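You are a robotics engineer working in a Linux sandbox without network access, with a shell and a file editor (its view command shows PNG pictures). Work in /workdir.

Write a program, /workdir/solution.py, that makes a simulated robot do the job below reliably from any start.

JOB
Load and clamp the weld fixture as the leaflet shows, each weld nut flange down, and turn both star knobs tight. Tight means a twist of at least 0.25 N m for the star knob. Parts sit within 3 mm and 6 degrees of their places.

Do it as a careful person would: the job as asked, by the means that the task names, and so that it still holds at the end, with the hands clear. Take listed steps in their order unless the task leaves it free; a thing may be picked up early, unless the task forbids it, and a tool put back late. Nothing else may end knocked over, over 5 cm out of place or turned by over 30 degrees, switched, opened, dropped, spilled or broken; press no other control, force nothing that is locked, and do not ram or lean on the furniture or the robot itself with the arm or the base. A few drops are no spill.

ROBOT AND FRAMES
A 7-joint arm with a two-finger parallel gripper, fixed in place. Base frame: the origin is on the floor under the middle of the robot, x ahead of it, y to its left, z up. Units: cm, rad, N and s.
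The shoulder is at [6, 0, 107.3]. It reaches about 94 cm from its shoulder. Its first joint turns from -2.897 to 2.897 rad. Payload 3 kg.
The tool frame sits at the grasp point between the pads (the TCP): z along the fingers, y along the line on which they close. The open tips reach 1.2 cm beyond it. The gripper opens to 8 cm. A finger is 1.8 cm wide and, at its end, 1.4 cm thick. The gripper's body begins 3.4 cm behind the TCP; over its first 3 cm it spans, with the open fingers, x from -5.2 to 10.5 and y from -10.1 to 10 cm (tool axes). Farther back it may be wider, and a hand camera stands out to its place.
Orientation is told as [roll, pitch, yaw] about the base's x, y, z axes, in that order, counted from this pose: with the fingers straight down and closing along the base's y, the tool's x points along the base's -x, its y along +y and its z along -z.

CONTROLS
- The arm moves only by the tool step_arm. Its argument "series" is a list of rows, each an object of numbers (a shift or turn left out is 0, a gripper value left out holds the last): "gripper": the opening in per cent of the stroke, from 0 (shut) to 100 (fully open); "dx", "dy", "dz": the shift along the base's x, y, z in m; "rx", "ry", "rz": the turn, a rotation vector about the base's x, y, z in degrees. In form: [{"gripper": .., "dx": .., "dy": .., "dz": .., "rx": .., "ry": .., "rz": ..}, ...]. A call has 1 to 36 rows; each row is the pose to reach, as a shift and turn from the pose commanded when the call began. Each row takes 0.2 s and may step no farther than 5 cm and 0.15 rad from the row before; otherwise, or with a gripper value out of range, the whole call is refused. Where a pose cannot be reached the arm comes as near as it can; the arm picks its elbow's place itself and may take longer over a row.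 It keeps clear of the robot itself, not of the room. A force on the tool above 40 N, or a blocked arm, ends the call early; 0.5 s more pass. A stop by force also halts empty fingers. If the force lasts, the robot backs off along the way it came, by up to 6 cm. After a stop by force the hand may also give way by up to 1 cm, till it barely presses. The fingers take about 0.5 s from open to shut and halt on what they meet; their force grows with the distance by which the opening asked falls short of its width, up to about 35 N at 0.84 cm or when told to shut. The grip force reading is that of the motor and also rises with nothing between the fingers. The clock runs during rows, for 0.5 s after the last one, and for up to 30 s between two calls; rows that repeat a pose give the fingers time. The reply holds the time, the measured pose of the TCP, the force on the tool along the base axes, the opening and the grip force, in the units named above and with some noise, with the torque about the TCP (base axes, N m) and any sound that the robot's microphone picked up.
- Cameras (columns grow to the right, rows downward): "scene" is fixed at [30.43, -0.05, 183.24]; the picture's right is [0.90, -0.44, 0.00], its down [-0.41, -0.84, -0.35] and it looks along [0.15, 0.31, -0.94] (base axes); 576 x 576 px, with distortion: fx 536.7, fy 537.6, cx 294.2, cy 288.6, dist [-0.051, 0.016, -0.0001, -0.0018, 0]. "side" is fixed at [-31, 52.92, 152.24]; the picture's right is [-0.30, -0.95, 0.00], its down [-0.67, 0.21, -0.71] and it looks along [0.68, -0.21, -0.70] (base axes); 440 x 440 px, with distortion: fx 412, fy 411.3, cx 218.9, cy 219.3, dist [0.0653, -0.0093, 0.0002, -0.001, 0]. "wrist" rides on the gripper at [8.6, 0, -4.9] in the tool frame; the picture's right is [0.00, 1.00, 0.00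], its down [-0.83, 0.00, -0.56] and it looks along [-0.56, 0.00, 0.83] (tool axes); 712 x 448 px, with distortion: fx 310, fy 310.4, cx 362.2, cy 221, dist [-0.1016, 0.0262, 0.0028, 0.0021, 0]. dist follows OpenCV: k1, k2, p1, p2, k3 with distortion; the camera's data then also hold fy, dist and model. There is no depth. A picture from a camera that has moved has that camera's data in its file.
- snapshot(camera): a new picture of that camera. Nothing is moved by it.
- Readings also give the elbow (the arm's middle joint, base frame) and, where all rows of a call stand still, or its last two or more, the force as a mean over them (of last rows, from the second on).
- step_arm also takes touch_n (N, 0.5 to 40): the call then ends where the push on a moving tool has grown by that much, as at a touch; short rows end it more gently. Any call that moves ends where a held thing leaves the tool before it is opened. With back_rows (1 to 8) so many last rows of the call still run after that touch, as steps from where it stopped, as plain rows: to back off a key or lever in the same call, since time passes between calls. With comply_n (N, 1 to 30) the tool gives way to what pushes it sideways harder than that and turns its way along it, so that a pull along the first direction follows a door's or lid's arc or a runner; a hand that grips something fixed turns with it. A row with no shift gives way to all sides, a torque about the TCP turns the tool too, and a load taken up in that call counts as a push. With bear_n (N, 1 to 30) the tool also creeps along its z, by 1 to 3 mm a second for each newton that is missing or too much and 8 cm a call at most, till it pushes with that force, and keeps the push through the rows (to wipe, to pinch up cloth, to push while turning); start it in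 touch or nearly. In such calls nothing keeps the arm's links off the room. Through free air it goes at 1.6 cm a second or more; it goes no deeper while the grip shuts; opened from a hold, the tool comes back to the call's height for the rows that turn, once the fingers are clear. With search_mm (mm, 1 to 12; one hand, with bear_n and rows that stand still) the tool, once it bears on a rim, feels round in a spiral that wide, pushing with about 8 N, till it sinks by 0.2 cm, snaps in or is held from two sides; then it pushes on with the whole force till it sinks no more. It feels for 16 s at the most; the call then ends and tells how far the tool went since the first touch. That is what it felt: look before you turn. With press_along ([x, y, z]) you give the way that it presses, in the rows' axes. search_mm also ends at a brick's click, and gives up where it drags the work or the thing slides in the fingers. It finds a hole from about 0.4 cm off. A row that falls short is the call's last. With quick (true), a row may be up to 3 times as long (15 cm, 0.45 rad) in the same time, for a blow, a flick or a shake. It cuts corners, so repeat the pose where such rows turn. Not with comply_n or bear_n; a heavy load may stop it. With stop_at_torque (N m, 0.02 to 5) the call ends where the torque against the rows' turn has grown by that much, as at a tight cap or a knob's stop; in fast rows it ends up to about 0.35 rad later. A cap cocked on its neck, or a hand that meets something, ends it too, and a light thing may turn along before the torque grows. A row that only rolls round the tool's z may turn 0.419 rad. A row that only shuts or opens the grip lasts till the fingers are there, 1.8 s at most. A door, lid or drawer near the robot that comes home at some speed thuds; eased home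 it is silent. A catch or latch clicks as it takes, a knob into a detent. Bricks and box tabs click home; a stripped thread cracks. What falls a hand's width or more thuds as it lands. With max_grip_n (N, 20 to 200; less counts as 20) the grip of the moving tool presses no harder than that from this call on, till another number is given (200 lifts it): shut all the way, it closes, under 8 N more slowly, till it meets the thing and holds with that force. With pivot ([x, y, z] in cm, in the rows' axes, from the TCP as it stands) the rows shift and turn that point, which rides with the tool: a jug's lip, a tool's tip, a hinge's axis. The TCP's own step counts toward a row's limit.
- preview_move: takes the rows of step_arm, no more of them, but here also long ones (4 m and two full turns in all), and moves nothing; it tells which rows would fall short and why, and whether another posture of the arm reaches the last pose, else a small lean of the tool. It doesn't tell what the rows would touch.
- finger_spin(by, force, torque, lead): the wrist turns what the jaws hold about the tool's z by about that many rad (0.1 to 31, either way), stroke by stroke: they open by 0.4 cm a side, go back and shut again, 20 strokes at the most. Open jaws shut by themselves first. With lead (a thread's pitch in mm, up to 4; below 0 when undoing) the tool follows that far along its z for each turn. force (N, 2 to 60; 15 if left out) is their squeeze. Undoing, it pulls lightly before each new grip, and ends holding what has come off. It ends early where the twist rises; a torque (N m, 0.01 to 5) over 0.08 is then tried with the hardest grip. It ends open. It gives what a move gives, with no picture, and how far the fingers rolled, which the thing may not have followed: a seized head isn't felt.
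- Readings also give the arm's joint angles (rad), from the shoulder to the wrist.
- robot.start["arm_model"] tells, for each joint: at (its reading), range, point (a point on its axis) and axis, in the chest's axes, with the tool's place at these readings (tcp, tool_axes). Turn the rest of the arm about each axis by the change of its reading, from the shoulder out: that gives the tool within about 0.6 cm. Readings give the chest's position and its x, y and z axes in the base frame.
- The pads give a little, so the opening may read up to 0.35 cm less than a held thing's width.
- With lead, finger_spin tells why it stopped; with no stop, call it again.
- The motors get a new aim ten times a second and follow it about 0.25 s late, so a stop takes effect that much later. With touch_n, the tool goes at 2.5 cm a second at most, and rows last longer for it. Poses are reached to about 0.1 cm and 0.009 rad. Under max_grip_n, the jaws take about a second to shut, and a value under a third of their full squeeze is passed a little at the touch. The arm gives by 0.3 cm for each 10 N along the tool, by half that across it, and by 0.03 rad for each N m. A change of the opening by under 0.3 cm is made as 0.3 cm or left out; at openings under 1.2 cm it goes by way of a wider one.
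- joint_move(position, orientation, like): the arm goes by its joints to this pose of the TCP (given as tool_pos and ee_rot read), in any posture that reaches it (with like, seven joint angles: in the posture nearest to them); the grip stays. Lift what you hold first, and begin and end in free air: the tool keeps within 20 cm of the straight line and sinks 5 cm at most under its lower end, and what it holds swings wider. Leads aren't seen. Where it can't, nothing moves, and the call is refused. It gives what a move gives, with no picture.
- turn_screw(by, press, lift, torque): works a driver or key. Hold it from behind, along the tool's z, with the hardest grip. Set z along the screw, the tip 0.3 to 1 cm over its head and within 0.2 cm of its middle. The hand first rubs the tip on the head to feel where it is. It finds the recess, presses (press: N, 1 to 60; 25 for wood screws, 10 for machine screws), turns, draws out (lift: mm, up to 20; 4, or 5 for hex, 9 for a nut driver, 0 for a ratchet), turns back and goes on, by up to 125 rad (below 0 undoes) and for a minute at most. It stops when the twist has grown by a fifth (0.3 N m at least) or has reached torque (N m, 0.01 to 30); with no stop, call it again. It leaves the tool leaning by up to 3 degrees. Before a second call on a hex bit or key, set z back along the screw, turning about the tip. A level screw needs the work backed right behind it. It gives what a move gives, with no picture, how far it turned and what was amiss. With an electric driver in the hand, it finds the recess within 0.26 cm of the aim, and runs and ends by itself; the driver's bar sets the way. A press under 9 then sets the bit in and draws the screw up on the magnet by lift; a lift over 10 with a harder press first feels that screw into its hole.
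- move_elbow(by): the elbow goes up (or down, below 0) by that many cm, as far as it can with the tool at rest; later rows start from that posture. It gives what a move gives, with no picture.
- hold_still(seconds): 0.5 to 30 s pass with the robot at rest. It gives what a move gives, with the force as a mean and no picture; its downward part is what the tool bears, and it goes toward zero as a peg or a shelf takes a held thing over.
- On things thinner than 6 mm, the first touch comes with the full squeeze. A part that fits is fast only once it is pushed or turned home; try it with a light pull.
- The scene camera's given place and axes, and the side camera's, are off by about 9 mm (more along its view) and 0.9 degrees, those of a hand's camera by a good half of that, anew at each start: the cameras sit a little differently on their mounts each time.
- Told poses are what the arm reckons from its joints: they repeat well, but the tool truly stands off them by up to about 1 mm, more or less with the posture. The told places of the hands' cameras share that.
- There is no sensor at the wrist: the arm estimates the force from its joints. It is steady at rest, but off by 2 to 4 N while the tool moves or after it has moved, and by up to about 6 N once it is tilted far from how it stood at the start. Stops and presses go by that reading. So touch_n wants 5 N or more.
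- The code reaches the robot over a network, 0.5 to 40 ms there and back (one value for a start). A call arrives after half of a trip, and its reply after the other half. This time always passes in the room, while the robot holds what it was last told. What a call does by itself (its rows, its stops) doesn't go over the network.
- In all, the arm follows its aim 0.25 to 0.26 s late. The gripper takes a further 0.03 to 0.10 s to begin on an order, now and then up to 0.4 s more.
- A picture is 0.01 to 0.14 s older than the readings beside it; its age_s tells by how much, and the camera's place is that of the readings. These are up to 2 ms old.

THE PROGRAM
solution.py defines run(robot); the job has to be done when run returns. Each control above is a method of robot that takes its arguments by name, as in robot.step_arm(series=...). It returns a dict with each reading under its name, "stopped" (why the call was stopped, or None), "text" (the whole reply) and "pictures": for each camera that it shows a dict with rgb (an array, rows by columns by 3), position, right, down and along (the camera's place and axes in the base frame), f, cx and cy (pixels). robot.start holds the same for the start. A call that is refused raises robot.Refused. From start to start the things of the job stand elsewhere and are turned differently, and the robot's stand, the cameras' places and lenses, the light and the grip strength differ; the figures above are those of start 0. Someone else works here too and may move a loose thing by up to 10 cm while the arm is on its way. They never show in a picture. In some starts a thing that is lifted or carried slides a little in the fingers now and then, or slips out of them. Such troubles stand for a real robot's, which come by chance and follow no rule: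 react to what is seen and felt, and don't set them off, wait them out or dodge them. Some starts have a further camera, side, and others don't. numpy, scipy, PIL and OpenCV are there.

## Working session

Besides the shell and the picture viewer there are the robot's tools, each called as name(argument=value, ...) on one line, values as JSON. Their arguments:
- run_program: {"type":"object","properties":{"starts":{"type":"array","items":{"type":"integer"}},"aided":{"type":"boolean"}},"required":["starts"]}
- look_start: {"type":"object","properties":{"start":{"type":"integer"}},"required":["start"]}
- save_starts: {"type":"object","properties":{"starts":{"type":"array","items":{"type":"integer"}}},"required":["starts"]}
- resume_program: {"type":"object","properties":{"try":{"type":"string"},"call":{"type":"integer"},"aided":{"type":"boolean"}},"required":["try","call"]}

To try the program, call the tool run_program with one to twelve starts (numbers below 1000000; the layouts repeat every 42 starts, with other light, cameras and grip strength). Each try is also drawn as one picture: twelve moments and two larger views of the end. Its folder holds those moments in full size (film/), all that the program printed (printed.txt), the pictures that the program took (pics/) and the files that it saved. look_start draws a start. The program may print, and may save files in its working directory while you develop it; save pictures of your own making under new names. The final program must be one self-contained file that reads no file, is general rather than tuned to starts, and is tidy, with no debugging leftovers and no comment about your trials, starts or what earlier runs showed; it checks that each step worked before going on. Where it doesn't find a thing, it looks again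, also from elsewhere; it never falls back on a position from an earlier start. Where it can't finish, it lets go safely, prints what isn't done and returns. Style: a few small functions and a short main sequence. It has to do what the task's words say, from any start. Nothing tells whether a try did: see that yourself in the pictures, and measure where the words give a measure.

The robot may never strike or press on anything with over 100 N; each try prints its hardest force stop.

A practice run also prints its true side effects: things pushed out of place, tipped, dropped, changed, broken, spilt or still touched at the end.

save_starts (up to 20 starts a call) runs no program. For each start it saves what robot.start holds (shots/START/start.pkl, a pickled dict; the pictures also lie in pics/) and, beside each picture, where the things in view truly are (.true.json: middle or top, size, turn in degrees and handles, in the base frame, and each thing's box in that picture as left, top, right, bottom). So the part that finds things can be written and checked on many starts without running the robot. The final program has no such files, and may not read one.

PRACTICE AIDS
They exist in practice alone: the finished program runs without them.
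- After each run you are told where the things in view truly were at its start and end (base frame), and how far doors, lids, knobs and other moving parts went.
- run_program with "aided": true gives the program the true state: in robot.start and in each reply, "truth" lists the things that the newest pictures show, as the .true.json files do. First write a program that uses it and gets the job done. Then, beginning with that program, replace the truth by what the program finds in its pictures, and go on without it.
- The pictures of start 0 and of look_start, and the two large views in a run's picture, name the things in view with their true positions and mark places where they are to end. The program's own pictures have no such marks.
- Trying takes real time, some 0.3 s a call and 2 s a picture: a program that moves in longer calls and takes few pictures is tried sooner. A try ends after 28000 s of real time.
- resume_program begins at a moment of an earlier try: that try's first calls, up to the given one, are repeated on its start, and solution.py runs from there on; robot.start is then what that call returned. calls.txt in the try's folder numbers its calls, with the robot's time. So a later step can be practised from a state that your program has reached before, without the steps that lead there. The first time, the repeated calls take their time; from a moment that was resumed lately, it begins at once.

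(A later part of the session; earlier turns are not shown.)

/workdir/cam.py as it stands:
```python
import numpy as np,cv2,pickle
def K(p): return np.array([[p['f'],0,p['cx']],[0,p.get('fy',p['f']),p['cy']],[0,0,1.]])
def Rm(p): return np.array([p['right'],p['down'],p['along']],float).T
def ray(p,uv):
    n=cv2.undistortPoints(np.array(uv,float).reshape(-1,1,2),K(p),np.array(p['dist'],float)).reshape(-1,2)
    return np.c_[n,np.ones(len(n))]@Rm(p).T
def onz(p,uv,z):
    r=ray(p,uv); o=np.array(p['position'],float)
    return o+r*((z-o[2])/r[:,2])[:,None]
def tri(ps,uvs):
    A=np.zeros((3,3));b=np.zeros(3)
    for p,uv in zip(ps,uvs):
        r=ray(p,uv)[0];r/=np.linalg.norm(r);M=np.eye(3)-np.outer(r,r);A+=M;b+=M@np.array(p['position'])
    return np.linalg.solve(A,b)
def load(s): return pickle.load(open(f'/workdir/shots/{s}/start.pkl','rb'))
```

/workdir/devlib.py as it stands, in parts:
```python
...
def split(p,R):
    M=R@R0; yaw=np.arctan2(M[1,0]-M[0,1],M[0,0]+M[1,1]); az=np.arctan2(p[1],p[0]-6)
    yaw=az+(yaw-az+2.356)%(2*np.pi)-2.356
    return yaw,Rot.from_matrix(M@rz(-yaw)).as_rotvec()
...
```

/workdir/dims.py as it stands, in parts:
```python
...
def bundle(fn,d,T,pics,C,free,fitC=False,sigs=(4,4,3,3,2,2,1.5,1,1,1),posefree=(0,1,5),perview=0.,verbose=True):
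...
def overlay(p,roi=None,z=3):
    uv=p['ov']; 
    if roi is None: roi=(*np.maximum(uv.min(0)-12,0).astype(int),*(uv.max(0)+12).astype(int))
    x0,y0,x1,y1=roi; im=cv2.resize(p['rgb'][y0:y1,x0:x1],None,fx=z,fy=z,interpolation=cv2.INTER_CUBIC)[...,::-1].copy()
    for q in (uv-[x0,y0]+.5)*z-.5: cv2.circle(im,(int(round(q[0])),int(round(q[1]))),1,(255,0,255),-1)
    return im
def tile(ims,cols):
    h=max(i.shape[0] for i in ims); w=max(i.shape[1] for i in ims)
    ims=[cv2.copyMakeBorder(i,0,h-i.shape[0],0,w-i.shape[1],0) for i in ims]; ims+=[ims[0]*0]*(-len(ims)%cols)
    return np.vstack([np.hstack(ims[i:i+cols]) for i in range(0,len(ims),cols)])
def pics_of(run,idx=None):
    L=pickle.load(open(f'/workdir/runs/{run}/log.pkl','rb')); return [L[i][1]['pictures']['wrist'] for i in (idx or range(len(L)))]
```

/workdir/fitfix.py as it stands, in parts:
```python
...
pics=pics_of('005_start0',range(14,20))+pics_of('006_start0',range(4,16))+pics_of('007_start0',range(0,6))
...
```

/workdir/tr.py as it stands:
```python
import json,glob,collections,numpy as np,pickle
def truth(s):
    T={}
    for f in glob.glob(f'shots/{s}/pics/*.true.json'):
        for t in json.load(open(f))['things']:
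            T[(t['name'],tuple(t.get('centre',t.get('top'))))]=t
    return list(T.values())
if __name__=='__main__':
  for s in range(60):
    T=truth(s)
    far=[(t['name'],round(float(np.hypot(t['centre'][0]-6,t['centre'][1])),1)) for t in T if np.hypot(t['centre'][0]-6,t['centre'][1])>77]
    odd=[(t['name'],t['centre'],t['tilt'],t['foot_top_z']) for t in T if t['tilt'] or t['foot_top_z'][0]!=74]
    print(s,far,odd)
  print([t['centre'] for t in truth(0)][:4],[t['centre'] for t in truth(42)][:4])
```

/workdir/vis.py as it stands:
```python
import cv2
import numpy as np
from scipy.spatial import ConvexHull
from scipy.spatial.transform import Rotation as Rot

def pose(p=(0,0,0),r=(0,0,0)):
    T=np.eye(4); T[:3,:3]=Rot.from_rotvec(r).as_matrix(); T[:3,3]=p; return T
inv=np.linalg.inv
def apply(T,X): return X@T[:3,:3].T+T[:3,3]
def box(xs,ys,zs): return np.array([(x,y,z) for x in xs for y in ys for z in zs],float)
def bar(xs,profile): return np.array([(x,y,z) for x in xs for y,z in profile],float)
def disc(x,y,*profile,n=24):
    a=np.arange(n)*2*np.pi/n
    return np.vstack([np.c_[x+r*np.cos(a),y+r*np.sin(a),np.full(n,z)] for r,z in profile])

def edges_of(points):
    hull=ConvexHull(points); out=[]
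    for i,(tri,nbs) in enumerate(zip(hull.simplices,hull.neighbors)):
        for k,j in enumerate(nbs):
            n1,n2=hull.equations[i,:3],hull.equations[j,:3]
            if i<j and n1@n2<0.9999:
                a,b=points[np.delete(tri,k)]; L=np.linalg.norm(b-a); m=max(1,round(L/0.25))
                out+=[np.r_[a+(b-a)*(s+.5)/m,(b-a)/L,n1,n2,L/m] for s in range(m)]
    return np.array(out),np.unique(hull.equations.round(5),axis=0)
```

View /workdir/v/a.png

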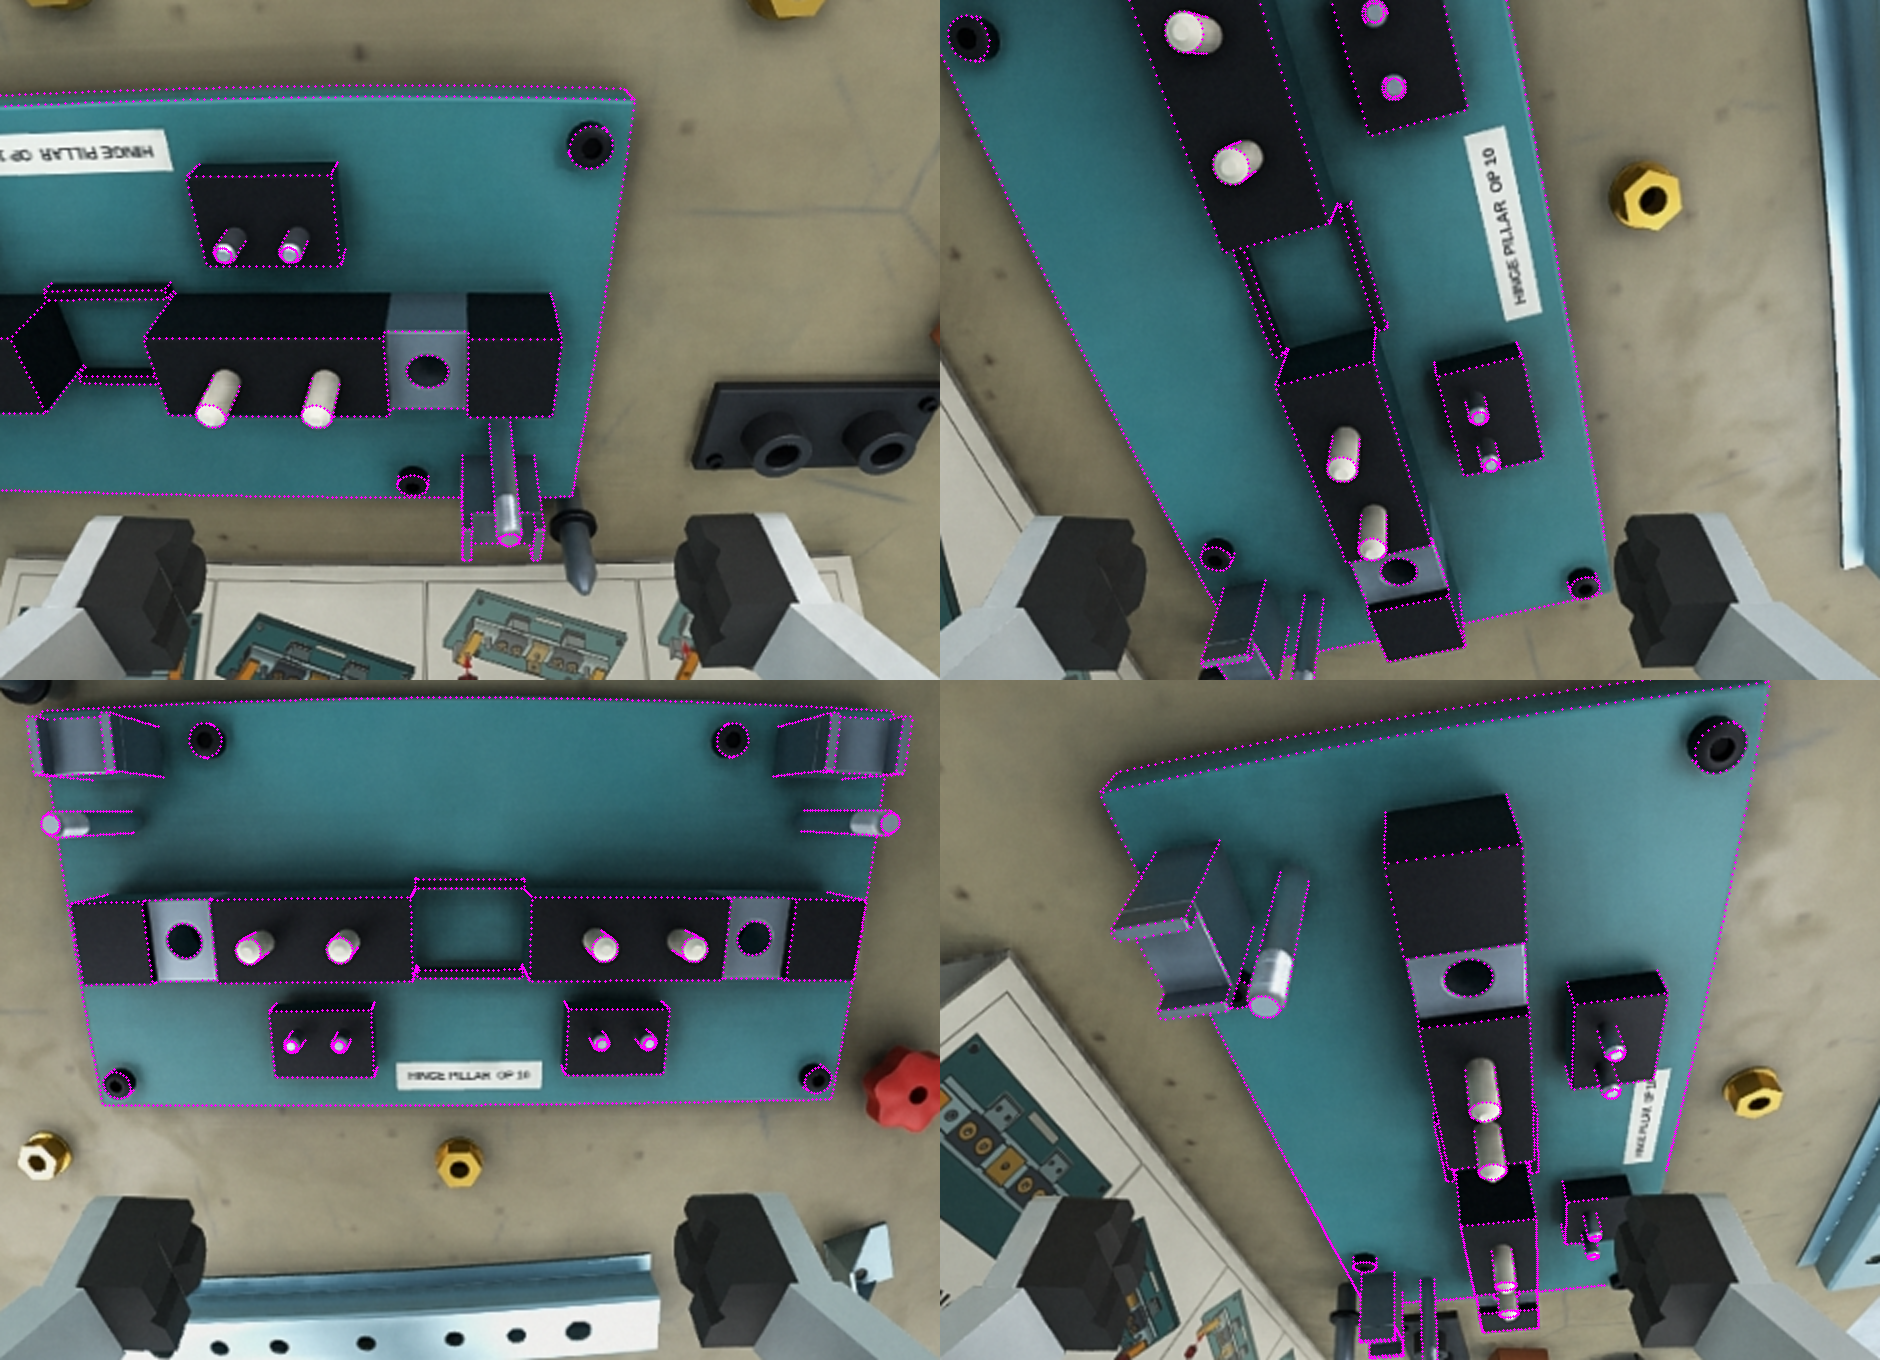

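```bash
cd /workdir; cat > fitparts.py <<'E'
from dims import *
import fitfix
np.set_printoptions(precision=3,suppress=True)
d,T,C=pickle.load(open('fix.pkl','rb'))
for k in 'pz rz bz wz0 wz1 cz cz0 cz1 sz0 sz1 hz hz1 bh kz'.split(): d[k]-=.1
d.update(pz=1.2,wz0=5.3,wz1=5.55,wr1=.2,cz0=3.3,cz1=3.55,cr1=.15)
d,T,C,V=bundle(fitfix.fixture,d,T,fitfix.pics,C,[k for k in d if k not in('pz','wr1','cr1')],True,sigs=(2,1.5,1,1),perview=.04)
print(C[:3,3],Rot.from_matrix(C[:3,:3]).as_rotvec(degrees=True))
pickle.dump((d,T,C),open('fix2.pkl','wb'))
def block(d): return [box((-d.x,d.x),(-d.y,d.y),(0,d.z)),disc(0,0,(d.r,d.z),(d.r,d.z1),(d.r2,d.z2))],[]
def pin(d): return [disc(0,0,(d.r0,0),(d.r0,d.z0)),disc(0,0,(d.r1,d.z0),(d.r1,d.z1)),disc(0,0,(d.r2,d.z1),(d.r2,d.z2),(d.r3,d.z3))],[]
def doubler(d): return [bar((-d.x,d.x),[(-d.y,d.z0),(d.y,d.z0),(d.y-.12,d.z),(.12-d.y,d.z)])]+[box((-d.x,d.x),(s*d.y0,s*d.y),(0,d.z0)) for s in(-1,1)],[disc(s*d.hx,0,(d.hr,d.z)) for s in(-1,1)]
def nut(d): return [disc(0,0,(d.r0,0),(d.r0,d.z0)),disc(0,0,(d.r1,d.z0),(d.r1,d.z1),n=6)],[disc(0,0,(d.hr,d.z1))]
def pillar(d): return [bar((-d.x,d.x),[(-d.y,d.z0),(d.y,d.z0),(d.y-.1,d.z),(.1-d.y,d.z)])]+[box((-d.x,d.x),(s*d.y0,s*d.y),(0,d.z0)) for s in(-1,1)]+[box((-d.x,d.x),(s*d.y,s*d.y1),(0,d.t)) for s in(-1,1)],[disc(x,0,(r,d.z)) for x,r in((0,d.r0),(d.x1,d.r0),(-d.x1,d.r0),(d.x2,d.r0),(-d.x2,d.r0),(d.x3,d.r1),(-d.x3,d.r1))]
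def cleat(d): return [box((-d.x,d.x),(d.y0,d.y1),(0,d.t)),box((-d.x,d.x),(d.y0,d.y2),(d.t,d.z))]+[bar((s*d.x0,s*d.x),[(d.y2,d.t),(d.y3,d.t),(d.y2,d.z1)]) for s in(-1,1)],[disc(s*d.hx,0,(d.hr,d.t)) for s in(-1,1)]
def strap(d): return [bar((-d.x,d.x),[(d.y0,0),(d.y1,0),(d.y1,d.z),(d.y2,d.z),(d.y0,d.z0)])],[disc(0,0,(d.hr,d.z))]
def bracket(d): return [box((-d.x,d.x),(-d.y,d.y),(d.z0,d.z))]+[box((-d.x,d.x),(s*d.y0,s*d.y),(0,d.z0)) for s in(-1,1)]+[box((-d.x1,d.x1),(d.y1,d.y2),(d.z,d.z1))],[disc(0,0,(d.hr,d.z))]
def knob(d):
    S=[disc(0,0,(d.r0,0),(d.r0,d.z0))]
    for k in range(6):
        P=np.vstack([disc(d.R-d.r,0,(d.r,d.z0),(d.r,d.z1),n=16),disc(0,0,(d.rc,d.z0),(d.rc,d.z1),n=12)]); S.append(apply(pose(r=(0,0,k*np.pi/3)),P))
    return S,[disc(0,0,(d.hr,d.z2))]
jobs=dict(
 block=(block,dict(x=2,y=1.5,z=2.6,r=.4,z1=3.7,r2=.2,z2=4),(28.2,58.3),-155,0,range(6,10)),
 pin=(pin,dict(r0=.58,z0=1.6,r1=1,z1=1.9,r2=.6,z2=4,r3=.2,z3=5),(27.4,68.3),0,0,range(10,14)),
 doubler=(doubler,dict(x=3,y=2.1,y0=1.9,z0=1.2,z=1.35,hx=1.5,hr=.45),(18.1,56.3),-23,0,range(14,18)),
 nut=(nut,dict(r0=1.1,z0=.2,r1=1,z1=1,hr=.45),(28.9,43),-160,0,range(18,22)),
 pillar=(pillar,dict(x=14.2,y=1.8,y0=1.65,y1=2.8,z0=1.75,z=1.9,t=.15,r0=.45,r1=.65,x1=4.3,x2=7.3,x3=10.3),(32.8,25.8),138,0,range(22,30)),
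 cleat=(cleat,dict(x=1.8,y0=-1.5,y1=1.9,t=.2,y2=-1.3,z=2.4,x0=1.6,y3=1,z1=2.2,hx=.9,hr=.35),(52.6,9.9),-116,.2,range(30,34)),
 knob=(knob,dict(r0=.9,z0=.9,R=1.95,r=.45,rc=1.2,z1=1.9,z2=2.1,hr=.42),(59.3,17.6),64,0,range(38,42)),
 strap=(strap,dict(x=1,y0=-5.4,y1=3,y2=-3.4,z=1.2,z0=.5,hr=.48),(69.6,17.3),-130,-1.2,range(42,46)),
 bracket=(bracket,dict(x=1.7,y=2.1,y0=1.9,z0=1.15,z=1.35,x1=1.4,y1=1.9,y2=2.1,z1=3.9,hr=.45),(79.1,4.3),-44,0,range(46,50)))
import sys
ims=[]
for n,(fn,d,xy,yaw,cy,idx) in jobs.items():
    print('==',n); pics=pics_of('007_start0',idx); T=pose((*xy,74),(0,0,np.radians(yaw)))@pose((0,-cy,0))
    d,T,_,_=bundle(fn,d,T,pics,C,[],sigs=(4,3,2),verbose=False)
    d,T,_,_=bundle(fn,d,T,pics,C,[k for k in d if not(n=='knob' and k in('r0','z0','rc'))],sigs=(3,3,2,2,1.5,1,1),perview=.01)
    print(T[:3,3],Rot.from_matrix(T[:3,:3]).as_rotvec(degrees=True))
    ims+=[overlay(pics[i],(282,140,442,300),2) for i in (0,1,3)]
cv2.imwrite('v/a.png',tile(ims,6))
E
time python3 fitparts.py
```

```text
rms [0.28 0.28 0.3  0.28 0.31 0.3  0.29 0.3  0.26 0.31 0.28 0.31 0.27 0.27
 0.28 0.29 0.29 0.28 0.28 0.32 0.31 0.31 0.29 0.31]
{'px': 15.989, 'py0': -7.587, 'py1': 8.378, 'pz': 1.2, 'r0': 2.077, 'r1': 9.093, 'r2': 11.518, 'r3': 14.189, 'rw': 1.488, 'rz': 3.839, 'bz': 3.449, 'wr': 0.419, 'wz0': 5.464, 'wr1': 0.2, 'wz1': 5.459, 'w1': 4.303, 'w2': 7.305, 'c0': 3.816, 'c1': 7.794, 'cy0': -5.784, 'cy1': -3.015, 'cz': 2.335, 'cpy': -4.002, 'cr': 0.303, 'cz0': 3.42, 'cr1': 0.15, 'cz1': 3.598, 'cp1': 4.903, 'cp2': 6.702, 'sx': 12.807, 'sy': 4.206, 'sr': 0.393, 'sz0': 6.159, 'sr1': 0.303, 'sz1': 6.386, 'hw': 1.389, 'hw1': 1.084, 'hy0': 5.81, 'hy1': 7.595, 'hz': 4.038, 'hz1': 4.76, 'br': 0.595, 'bh': 1.793, 'bx0': 14.807, 'by0': -6.404, 'bx1': 9.502, 'by1': 7.001, 'kx': 2.029,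 'ky0': 1.564, 'ky1': 1.902, 'kz': 1.826, 'hx': 10.307, 'hr': 0.629}
[0.312 0.059 0.013] [0.125 0.847 0.231]
== block
rms [0.43 0.3  0.43 0.35]
{'x': 1.956, 'y': 1.481, 'z': 2.478, 'r': 0.402, 'z1': 3.719, 'r2': 0.194, 'z2': 3.964}
[28.127 58.301 74.   ] [   0.       0.    -154.978]
== pin
rms [0.36 0.34 0.38 0.47]
{'r0': 0.581, 'z0': 1.786, 'r1': 1.013, 'z1': 1.811, 'r2': 0.604, 'z2': 4.155, 'r3': 0.205, 'z3': 4.91}
[27.276 68.248 74.   ] [  0.      0.    -16.692]
== doubler
rms [0.3  0.29 0.58 0.28]
{'x': 2.994, 'y': 2.045, 'y0': 2.045, 'z0': 1.195, 'z': 1.273, 'hx': 1.492, 'hr': 0.438}
[17.991 56.278 74.   ] [ -0.      0.    -23.198]
== nut
rms [0.5  0.3  0.54 0.25]
{'r0': 1.083, 'z0': 0.151, 'r1': 0.987, 'z1': 0.932, 'hr': 0.436}
[28.777 42.96  74.   ] [   0.     -0.   -160.02]
== pillar
rms [0.35 0.41 0.39 0.34 0.69 0.45 0.52 0.43]
{'x': 14.196, 'y': 1.76, 'y0': 1.575, 'y1': 2.786, 'z0': 1.651, 'z': 1.803, 't': 0.17, 'r0': 0.46, 'r1': 0.63, 'x1': 4.296, 'x2': 7.301, 'x3': 10.294}
[32.74  25.741 74.   ] [  0.     -0.    138.444]
== cleat
rms [0.35 0.57 0.39 0.31]
{'x': 1.795, 'y0': -1.583, 'y1': 1.712, 't': 0.172, 'y2': -1.361, 'z': 2.337, 'x0': 1.589, 'y3': 0.831, 'z1': 2.164, 'hx': 0.888, 'hr': 0.356}
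[52.407  9.927 74.   ] [  -0.      -0.    -115.515]
== knob
rms [0.59 0.52 0.59 0.45]
{'r0': 0.9, 'z0': 0.9, 'R': 1.956, 'r': 0.765, 'rc': 1.2, 'z1': 1.853, 'z2': 2.06, 'hr': 0.422}
[59.245 17.604 74.   ] [ 0.    -0.    63.504]
== strap
rms [0.27 0.27 0.24 0.25]
{'x': 0.996, 'y0': -5.344, 'y1': 2.98, 'y2': -3.537, 'z': 1.12, 'z0': 0.445, 'hr': 0.465}
[70.435 16.604 74.   ] [   0.      -0.    -129.839]
== bracket
rms [0.42 0.41 0.55 0.47]
{'x': 1.714, 'y': 2.076, 'y0': 1.843, 'z0': 1.051, 'z': 1.229, 'x1': 1.378, 'y1': 1.885, 'y2': 2.065, 'z1': 3.695, 'hr': 0.435}
[79.096  4.289 74.   ] [  0.     -0.    -43.856]
real	0m8.066s
user	0m12.956s
sys	0m0.438s
```

View /workdir/v/a.png

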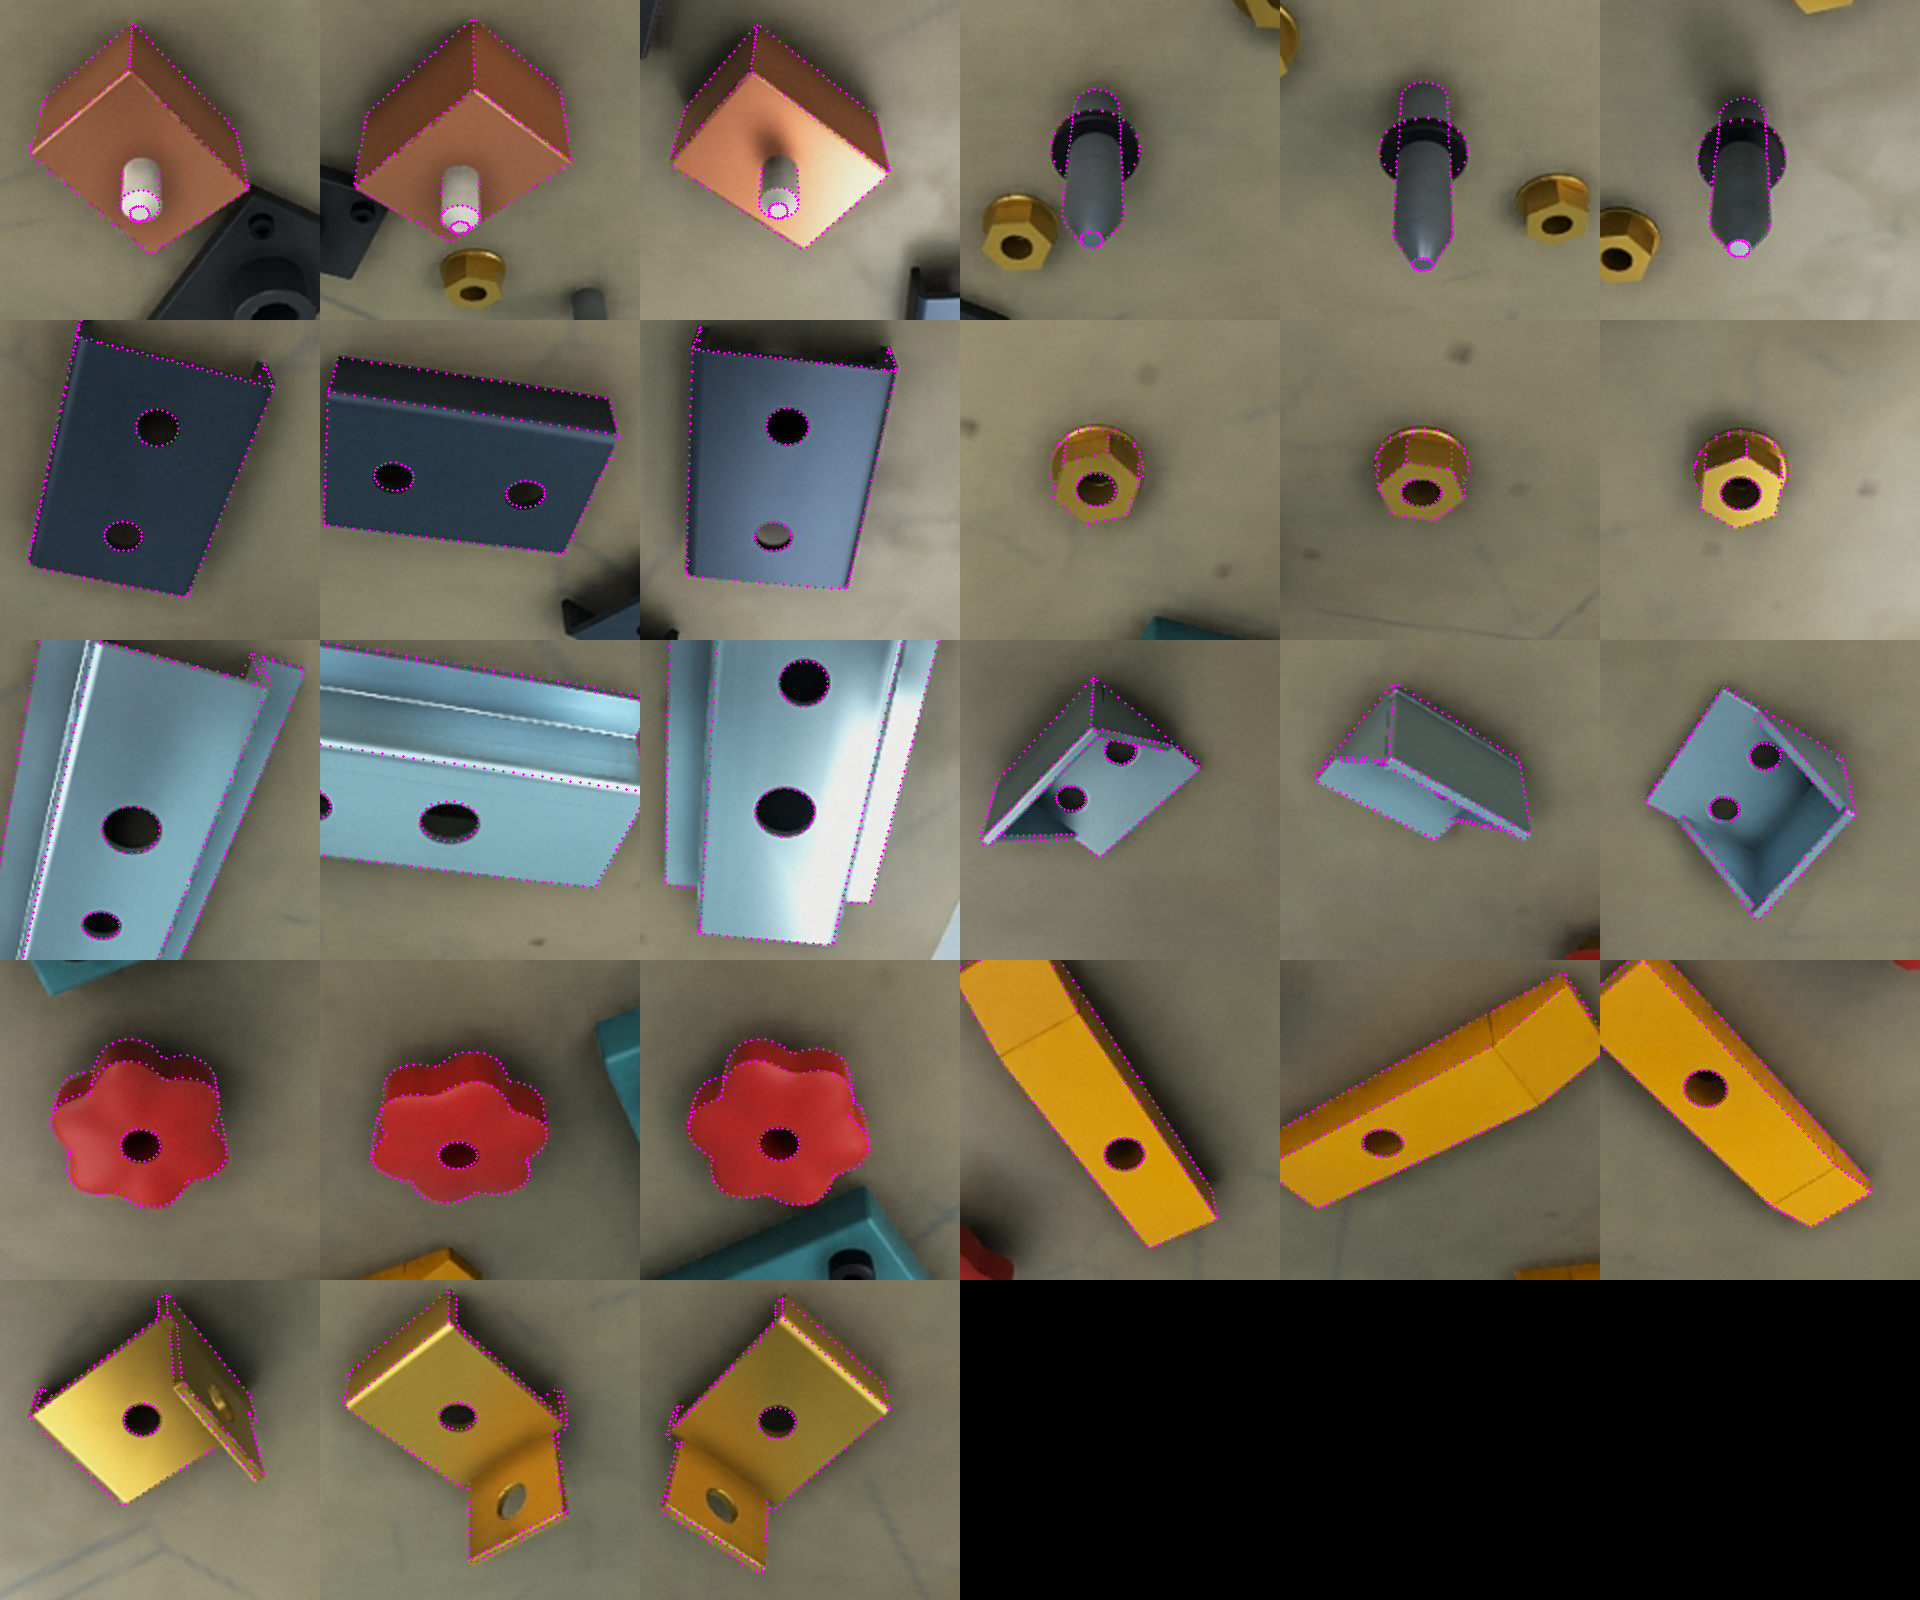

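```bash
cd /workdir; cat > t1.py <<'E'
from cam import *
from tr import truth
np.set_printoptions(precision=2,suppress=True)
ims=[]
for s in range(42):
    d=load(s); out=[]
    for c in ('scene','side'):
        p=d['pictures'][c]; im=cv2.GaussianBlur(p['rgb'].astype(np.float32),(0,0),1)+6
        a,b=np.log(im[...,0]/im[...,1]),np.log(im[...,2]/im[...,1])
        m=((a<-.42)&(b>-.13)&(b<.25)&(im[...,1]>35)).astype(np.uint8)
        m=cv2.morphologyEx(cv2.morphologyEx(m,cv2.MORPH_OPEN,np.ones((3,3))),cv2.MORPH_CLOSE,np.ones((9,9)))
        n,lab,st,ce=cv2.connectedComponentsWithStats(m)
        if n<2: out.append(None); continue
        k=1+st[1:,4].argmax(); uv=np.argwhere(lab==k)[:,::-1]; X=onz(p,uv,75.2)[:,:2].astype(np.float32); r=cv2.minAreaRect(X)
        out.append((np.array(r[0]),np.array(sorted(r[1])),np.array([np.median(a[lab==k]),np.median(b[lab==k])])))
    print(s,*out[0] or [],'|',*out[1] or [])
E
python3 t1.py
```

```text
0 [48.27 35.42] [15.99 31.77] [-0.63  0.08] | [52.47 36.74] [16.43 33.01] [-0.63  0.06]
1 [67.39  1.42] [16.36 31.63] [-0.67  0.14] | [67.18 -2.2 ] [17.36 33.58] [-0.76  0.16]
2 [44.97 35.05] [15.91 31.45] [-0.59  0.07] | [41.79 38.02] [16.19 31.79] [-0.67  0.07]
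3 [  1.11 121.81] [20.99 49.85] [-0.45 -0.07] | [-26.7  128.61] [67.76 72.87] [-0.45 -0.04]
4 [62.06 -1.44] [15.84 31.6 ] [-0.6   0.06] | [63.17  0.96] [16.2  32.19] [-0.7   0.08]
5 [57.45 35.83] [16.1  31.44] [-0.59  0.13] | [59.09 35.9 ] [16.06 31.84] [-0.57  0.13]
6 [57.59 26.32] [15.79 16.42] [-0.63  0.08] | [52.33 30.61] [16.2  33.36] [-0.7   0.13]
7 [68.19  3.48] [16.47 32.22] [-0.68  0.08] | [65.36  4.85] [16.67 32.64] [-0.72  0.11]
8 [40.45 46.47] [16.04 31.8 ] [-0.66  0.08] | [38.94 48.17] [16.03 32.23] [-0.68  0.08]
9 [45.   49.69] [16.41 19.29] [-0.62  0.1 ] | [49.85 43.44] [16.09 32.35] [-0.69  0.1 ]
10 [ 62.01 -11.04] [16.42 32.2 ] [-0.76  0.24] | [61.58 -9.72] [16.61 32.53] [-0.64  0.12]
11 [33.08 49.04] [16.32 32.  ] [-0.7  0.1] | [35.54 46.05] [15.33 27.57] [-0.48  0.03]
12 [50.34 34.77] [15.98 32.13] [-0.61  0.04] | [51.03 37.03] [16.65 32.52] [-0.68  0.05]
13 [66.2   0.73] [15.94 31.68] [-0.61  0.09] | [66.67 -0.03] [16.19 32.2 ] [-0.64  0.08]
14 [ 51.54 -10.43] [15.8  31.26] [-0.64  0.09] | [ 51.78 -11.7 ] [15.65 31.75] [-0.57  0.09]
15 [50.47 30.07] [16.16 31.39] [-0.64  0.16] | [49.61 30.17] [16.25 32.6 ] [-0.74  0.15]
16 [38.53 40.12] [15.84 31.59] [-0.6   0.02] | [40.75 42.46] [16.77 32.67] [-0.65  0.04]
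17 [36.94 42.65] [16.74 32.94] [-0.67  0.11] | [36.31 45.88] [17.4 32.5] [-0.64  0.11]
18 [-13.84 111.53] [35.83 62.83] [-0.46 -0.08] | [-11.25 134.52] [40.81 71.99] [-0.44 -0.06]
19 [42.69 40.66] [16.01 32.47] [-0.61  0.07] | [40.48 40.05] [16.01 32.82] [-0.56  0.07]
20 [44.87 52.11] [16.4  17.25] [-0.7   0.13] | [48.44 47.32] [16.56 33.06] [-0.69  0.07]
21 [52.92 43.15] [15.69 31.06] [-0.53  0.11] | [50.2  44.29] [16.49 31.92] [-0.68  0.12]
22 [43.8  34.59] [15.97 17.89] [-0.61  0.09] | [40.68 38.86] [16.01 31.85] [-0.59  0.1 ]
23 [53.21 33.07] [15.74 31.48] [-0.58  0.09] | [63.97 24.51] [ 9.86 14.84] [-0.48  0.09]
24 [  1.37 110.94] [45.35 57.97] [-0.48 -0.07] | [62.11 23.56] [16.19 31.88] [-0.67  0.12]
25 [48.95 43.07] [15.67 31.33] [-0.62  0.02] | [50.44 44.93] [16.12 32.28] [-0.6 -0. ]
26 [ 55.83 -12.39] [16.25 31.77] [-0.6   0.02] | [ 54.65 -10.5 ] [16.77 32.72] [-0.63  0.  ]
27 [49.56 34.59] [16.17 31.82] [-0.66  0.15] | [44.39 34.18] [15.64 31.18] [-0.66  0.14]
28 [48.56 46.85] [16.37 31.93] [-0.67  0.14] | [46.96 48.83] [16.91 31.88] [-0.7   0.16]
29 [57.35 -2.6 ] [15.84 31.46] [-0.6   0.13] | [57.57 -5.79] [16.37 32.93] [-0.69  0.17]
30 [55.46 36.34] [15.98 31.71] [-0.66  0.17] | [  8.05 116.63] [47.84 79.87] [-0.44 -0.1 ]
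31 [51.79  5.57] [15.76 31.6 ] [-0.58  0.05] | [51.17  6.95] [16.5  31.84] [-0.61  0.04]
32 [51.92 36.61] [15.94 31.96] [-0.59  0.04] | [51.11 36.9 ] [15.71 32.42] [-0.63  0.04]
33 [56.56 29.35] [13.76 15.89] [-0.69  0.13] | [56.43 20.56] [16.73 33.03] [-0.74  0.1 ]
34 [41.51 39.77] [16.15 31.88] [-0.62  0.13] | [37.96 39.65] [16.29 32.81] [-0.58  0.1 ]
35 [55.17 46.32] [15.72 31.61] [-0.53  0.05] | [53.69 47.51] [16.03 32.09] [-0.6   0.04]
36 [47.81 41.21] [16.13 32.05] [-0.62  0.12] | [45.59 40.58] [16.12 34.39] [-0.61  0.14]
37 [46.81 40.86] [15.93 31.37] [-0.69  0.13] | [46.94 40.84] [16.1  31.92] [-0.59  0.1 ]
38 [42.81 35.33] [16.05 31.49] [-0.58  0.09] | [44.21 36.19] [15.86 31.96] [-0.61  0.07]
39 [39.98 41.55] [15.84 31.94] [-0.6   0.04] | [40.47 39.46] [16.52 32.3 ] [-0.63  0.03]
40 [52.46  5.22] [15.81 31.42] [-0.6   0.04] | [51.37  5.78] [15.92 31.67] [-0.64  0.04]
41 [44.91 42.56] [16.25 31.99] [-0.63  0.1 ] | [43.15 44.52] [16.47 32.35] [-0.7  0.1]
```

```bash
cd /workdir; cat > t1.py <<'E'
from cam import *
from tr import truth
np.set_printoptions(precision=1,suppress=True)
img=np.full((700,1400,3),255,np.uint8); col={'backing block':(0,80,200),'hinge pillar':(255,200,100),'door stay bracket':(0,200,220),'pilot pin':(0,0,0),'hinge doubler':(160,60,0),'angle cleat':(200,200,0),'clamp strap':(0,140,255),'weld nut':(0,160,0),'star knob':(0,0,255)}
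q=lambda x:(int(700+10*x[0]),int(400-10*x[1]))
for s in range(42):
    d=load(s); out=[]
    for c in ('scene','side'):
        p=d['pictures'][c]; im=cv2.GaussianBlur(p['rgb'].astype(np.float32),(0,0),1)+6
        a,b=np.log(im[...,0]/im[...,1]),np.log(im[...,2]/im[...,1])
        XY=onz(p,np.indices(a.shape)[::-1].reshape(2,-1).T,75.2)[:,:2].reshape(*a.shape,2)
        m=((a<-.42)&(b>-.08)&(b<.3)&(im[...,1]>35)&(np.hypot(XY[...,0]-6,XY[...,1])<85)).astype(np.uint8)
        m=cv2.morphologyEx(cv2.morphologyEx(m,cv2.MORPH_OPEN,np.ones((3,3))),cv2.MORPH_CLOSE,np.ones((9,9)))
        n,lab,st,ce=cv2.connectedComponentsWithStats(m)
        if n<2: continue
        k=1+st[1:,4].argmax(); r=cv2.minAreaRect(XY[lab==k].astype(np.float32))
        if abs(max(r[1])-32)<2: break
    ang=np.radians(r[2]+(0 if r[1][0]>r[1][1] else 90)); u=np.array([np.cos(ang),np.sin(ang)]); v=np.array([-u[1],u[0]]); F=np.array(r[0])
    if v@F<0: u,v=-u,-v
    f=lambda X:np.array([(X[:2]-F)@u,(X[:2]-F)@v])
    print(s,c,np.round(np.degrees(np.arctan2(u[1],u[0]))),'robot at',f(np.array([6,0.])))
    for t in truth(s): cv2.circle(img,q(f(np.array(t['centre']))),4,col[t['name']],-1)
cv2.rectangle(img,q((-16,-8)),q((16,8)),(0,0,0))
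for x in range(-60,61,10): cv2.putText(img,str(x),q((x,-28)),0,.5,(0,0,0))
for y in range(-20,31,10): cv2.putText(img,str(y),q((-68,y)),0,.5,(0,0,0))
cv2.imwrite('v/a.png',img)
E
python3 t1.py | paste - - -
```

```text
0 scene -45.0 robot at [ -4.6 -55. ]	1 scene -89.0 robot at [  0.5 -61.4]	2 scene -45.0 robot at [ -2.7 -52.3]
3 scene -44.0 robot at [  2.9 -56.2]	4 scene -90.0 robot at [ -1.3 -56.1]	5 scene -46.0 robot at [-10.5 -61.8]
6 side -44.0 robot at [-11.8 -54.2]	7 scene -90.0 robot at [  3.4 -62.2]	8 scene -45.0 robot at [  8.9 -57.2]
9 side -45.0 robot at [ -0.4 -61.7]	10 scene -91.0 robot at [-10.1 -56.2]	11 scene -45.0 robot at [ 15.4 -53.9]
12 scene -45.0 robot at [ -7.3 -55.9]	13 scene -89.0 robot at [  0.  -60.2]	14 scene -90.0 robot at [-10.7 -45.5]
15 scene -45.0 robot at [ -9.8 -52.8]	16 scene -45.0 robot at [  5.3 -51.4]	17 scene -46.0 robot at [  9.2 -51.9]
18 scene -46.0 robot at [ 10.6 -53.2]	19 scene -45.0 robot at [  3.1 -54.7]	20 side -45.0 robot at [  3.3 -63.5]
21 scene -45.0 robot at [ -2.7 -63.7]	22 side -45.0 robot at [  2.5 -52. ]	23 scene -45.0 robot at [ -9.7 -56.8]
24 scene -45.0 robot at [-18.  -58.2]	25 scene -45.0 robot at [ -0.2 -60.8]	26 scene -90.0 robot at [-12.7 -49.7]
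27 scene -44.0 robot at [ -6.9 -55.2]	28 scene -44.0 robot at [  2.3 -63.3]	29 scene -90.0 robot at [ -2.9 -51.3]
30 scene -45.0 robot at [ -9.7 -60.6]	31 scene -89.0 robot at [  4.8 -45.9]	32 scene -45.0 robot at [ -6.9 -58.3]
33 side -90.0 robot at [ 20.8 -50.3]	34 scene -45.0 robot at [  3.  -53.2]	35 scene -45.0 robot at [ -2.3 -67.5]
36 scene -44.0 robot at [ -1.  -58.7]	37 scene -45.0 robot at [ -0.4 -57.7]	38 scene -44.0 robot at [ -1.7 -51. ]
39 scene -45.0 robot at [  5.3 -53.4]	40 scene -89.0 robot at [  4.7 -46.5]	41 scene -46.0 robot at [  3.6 -57.6]
```

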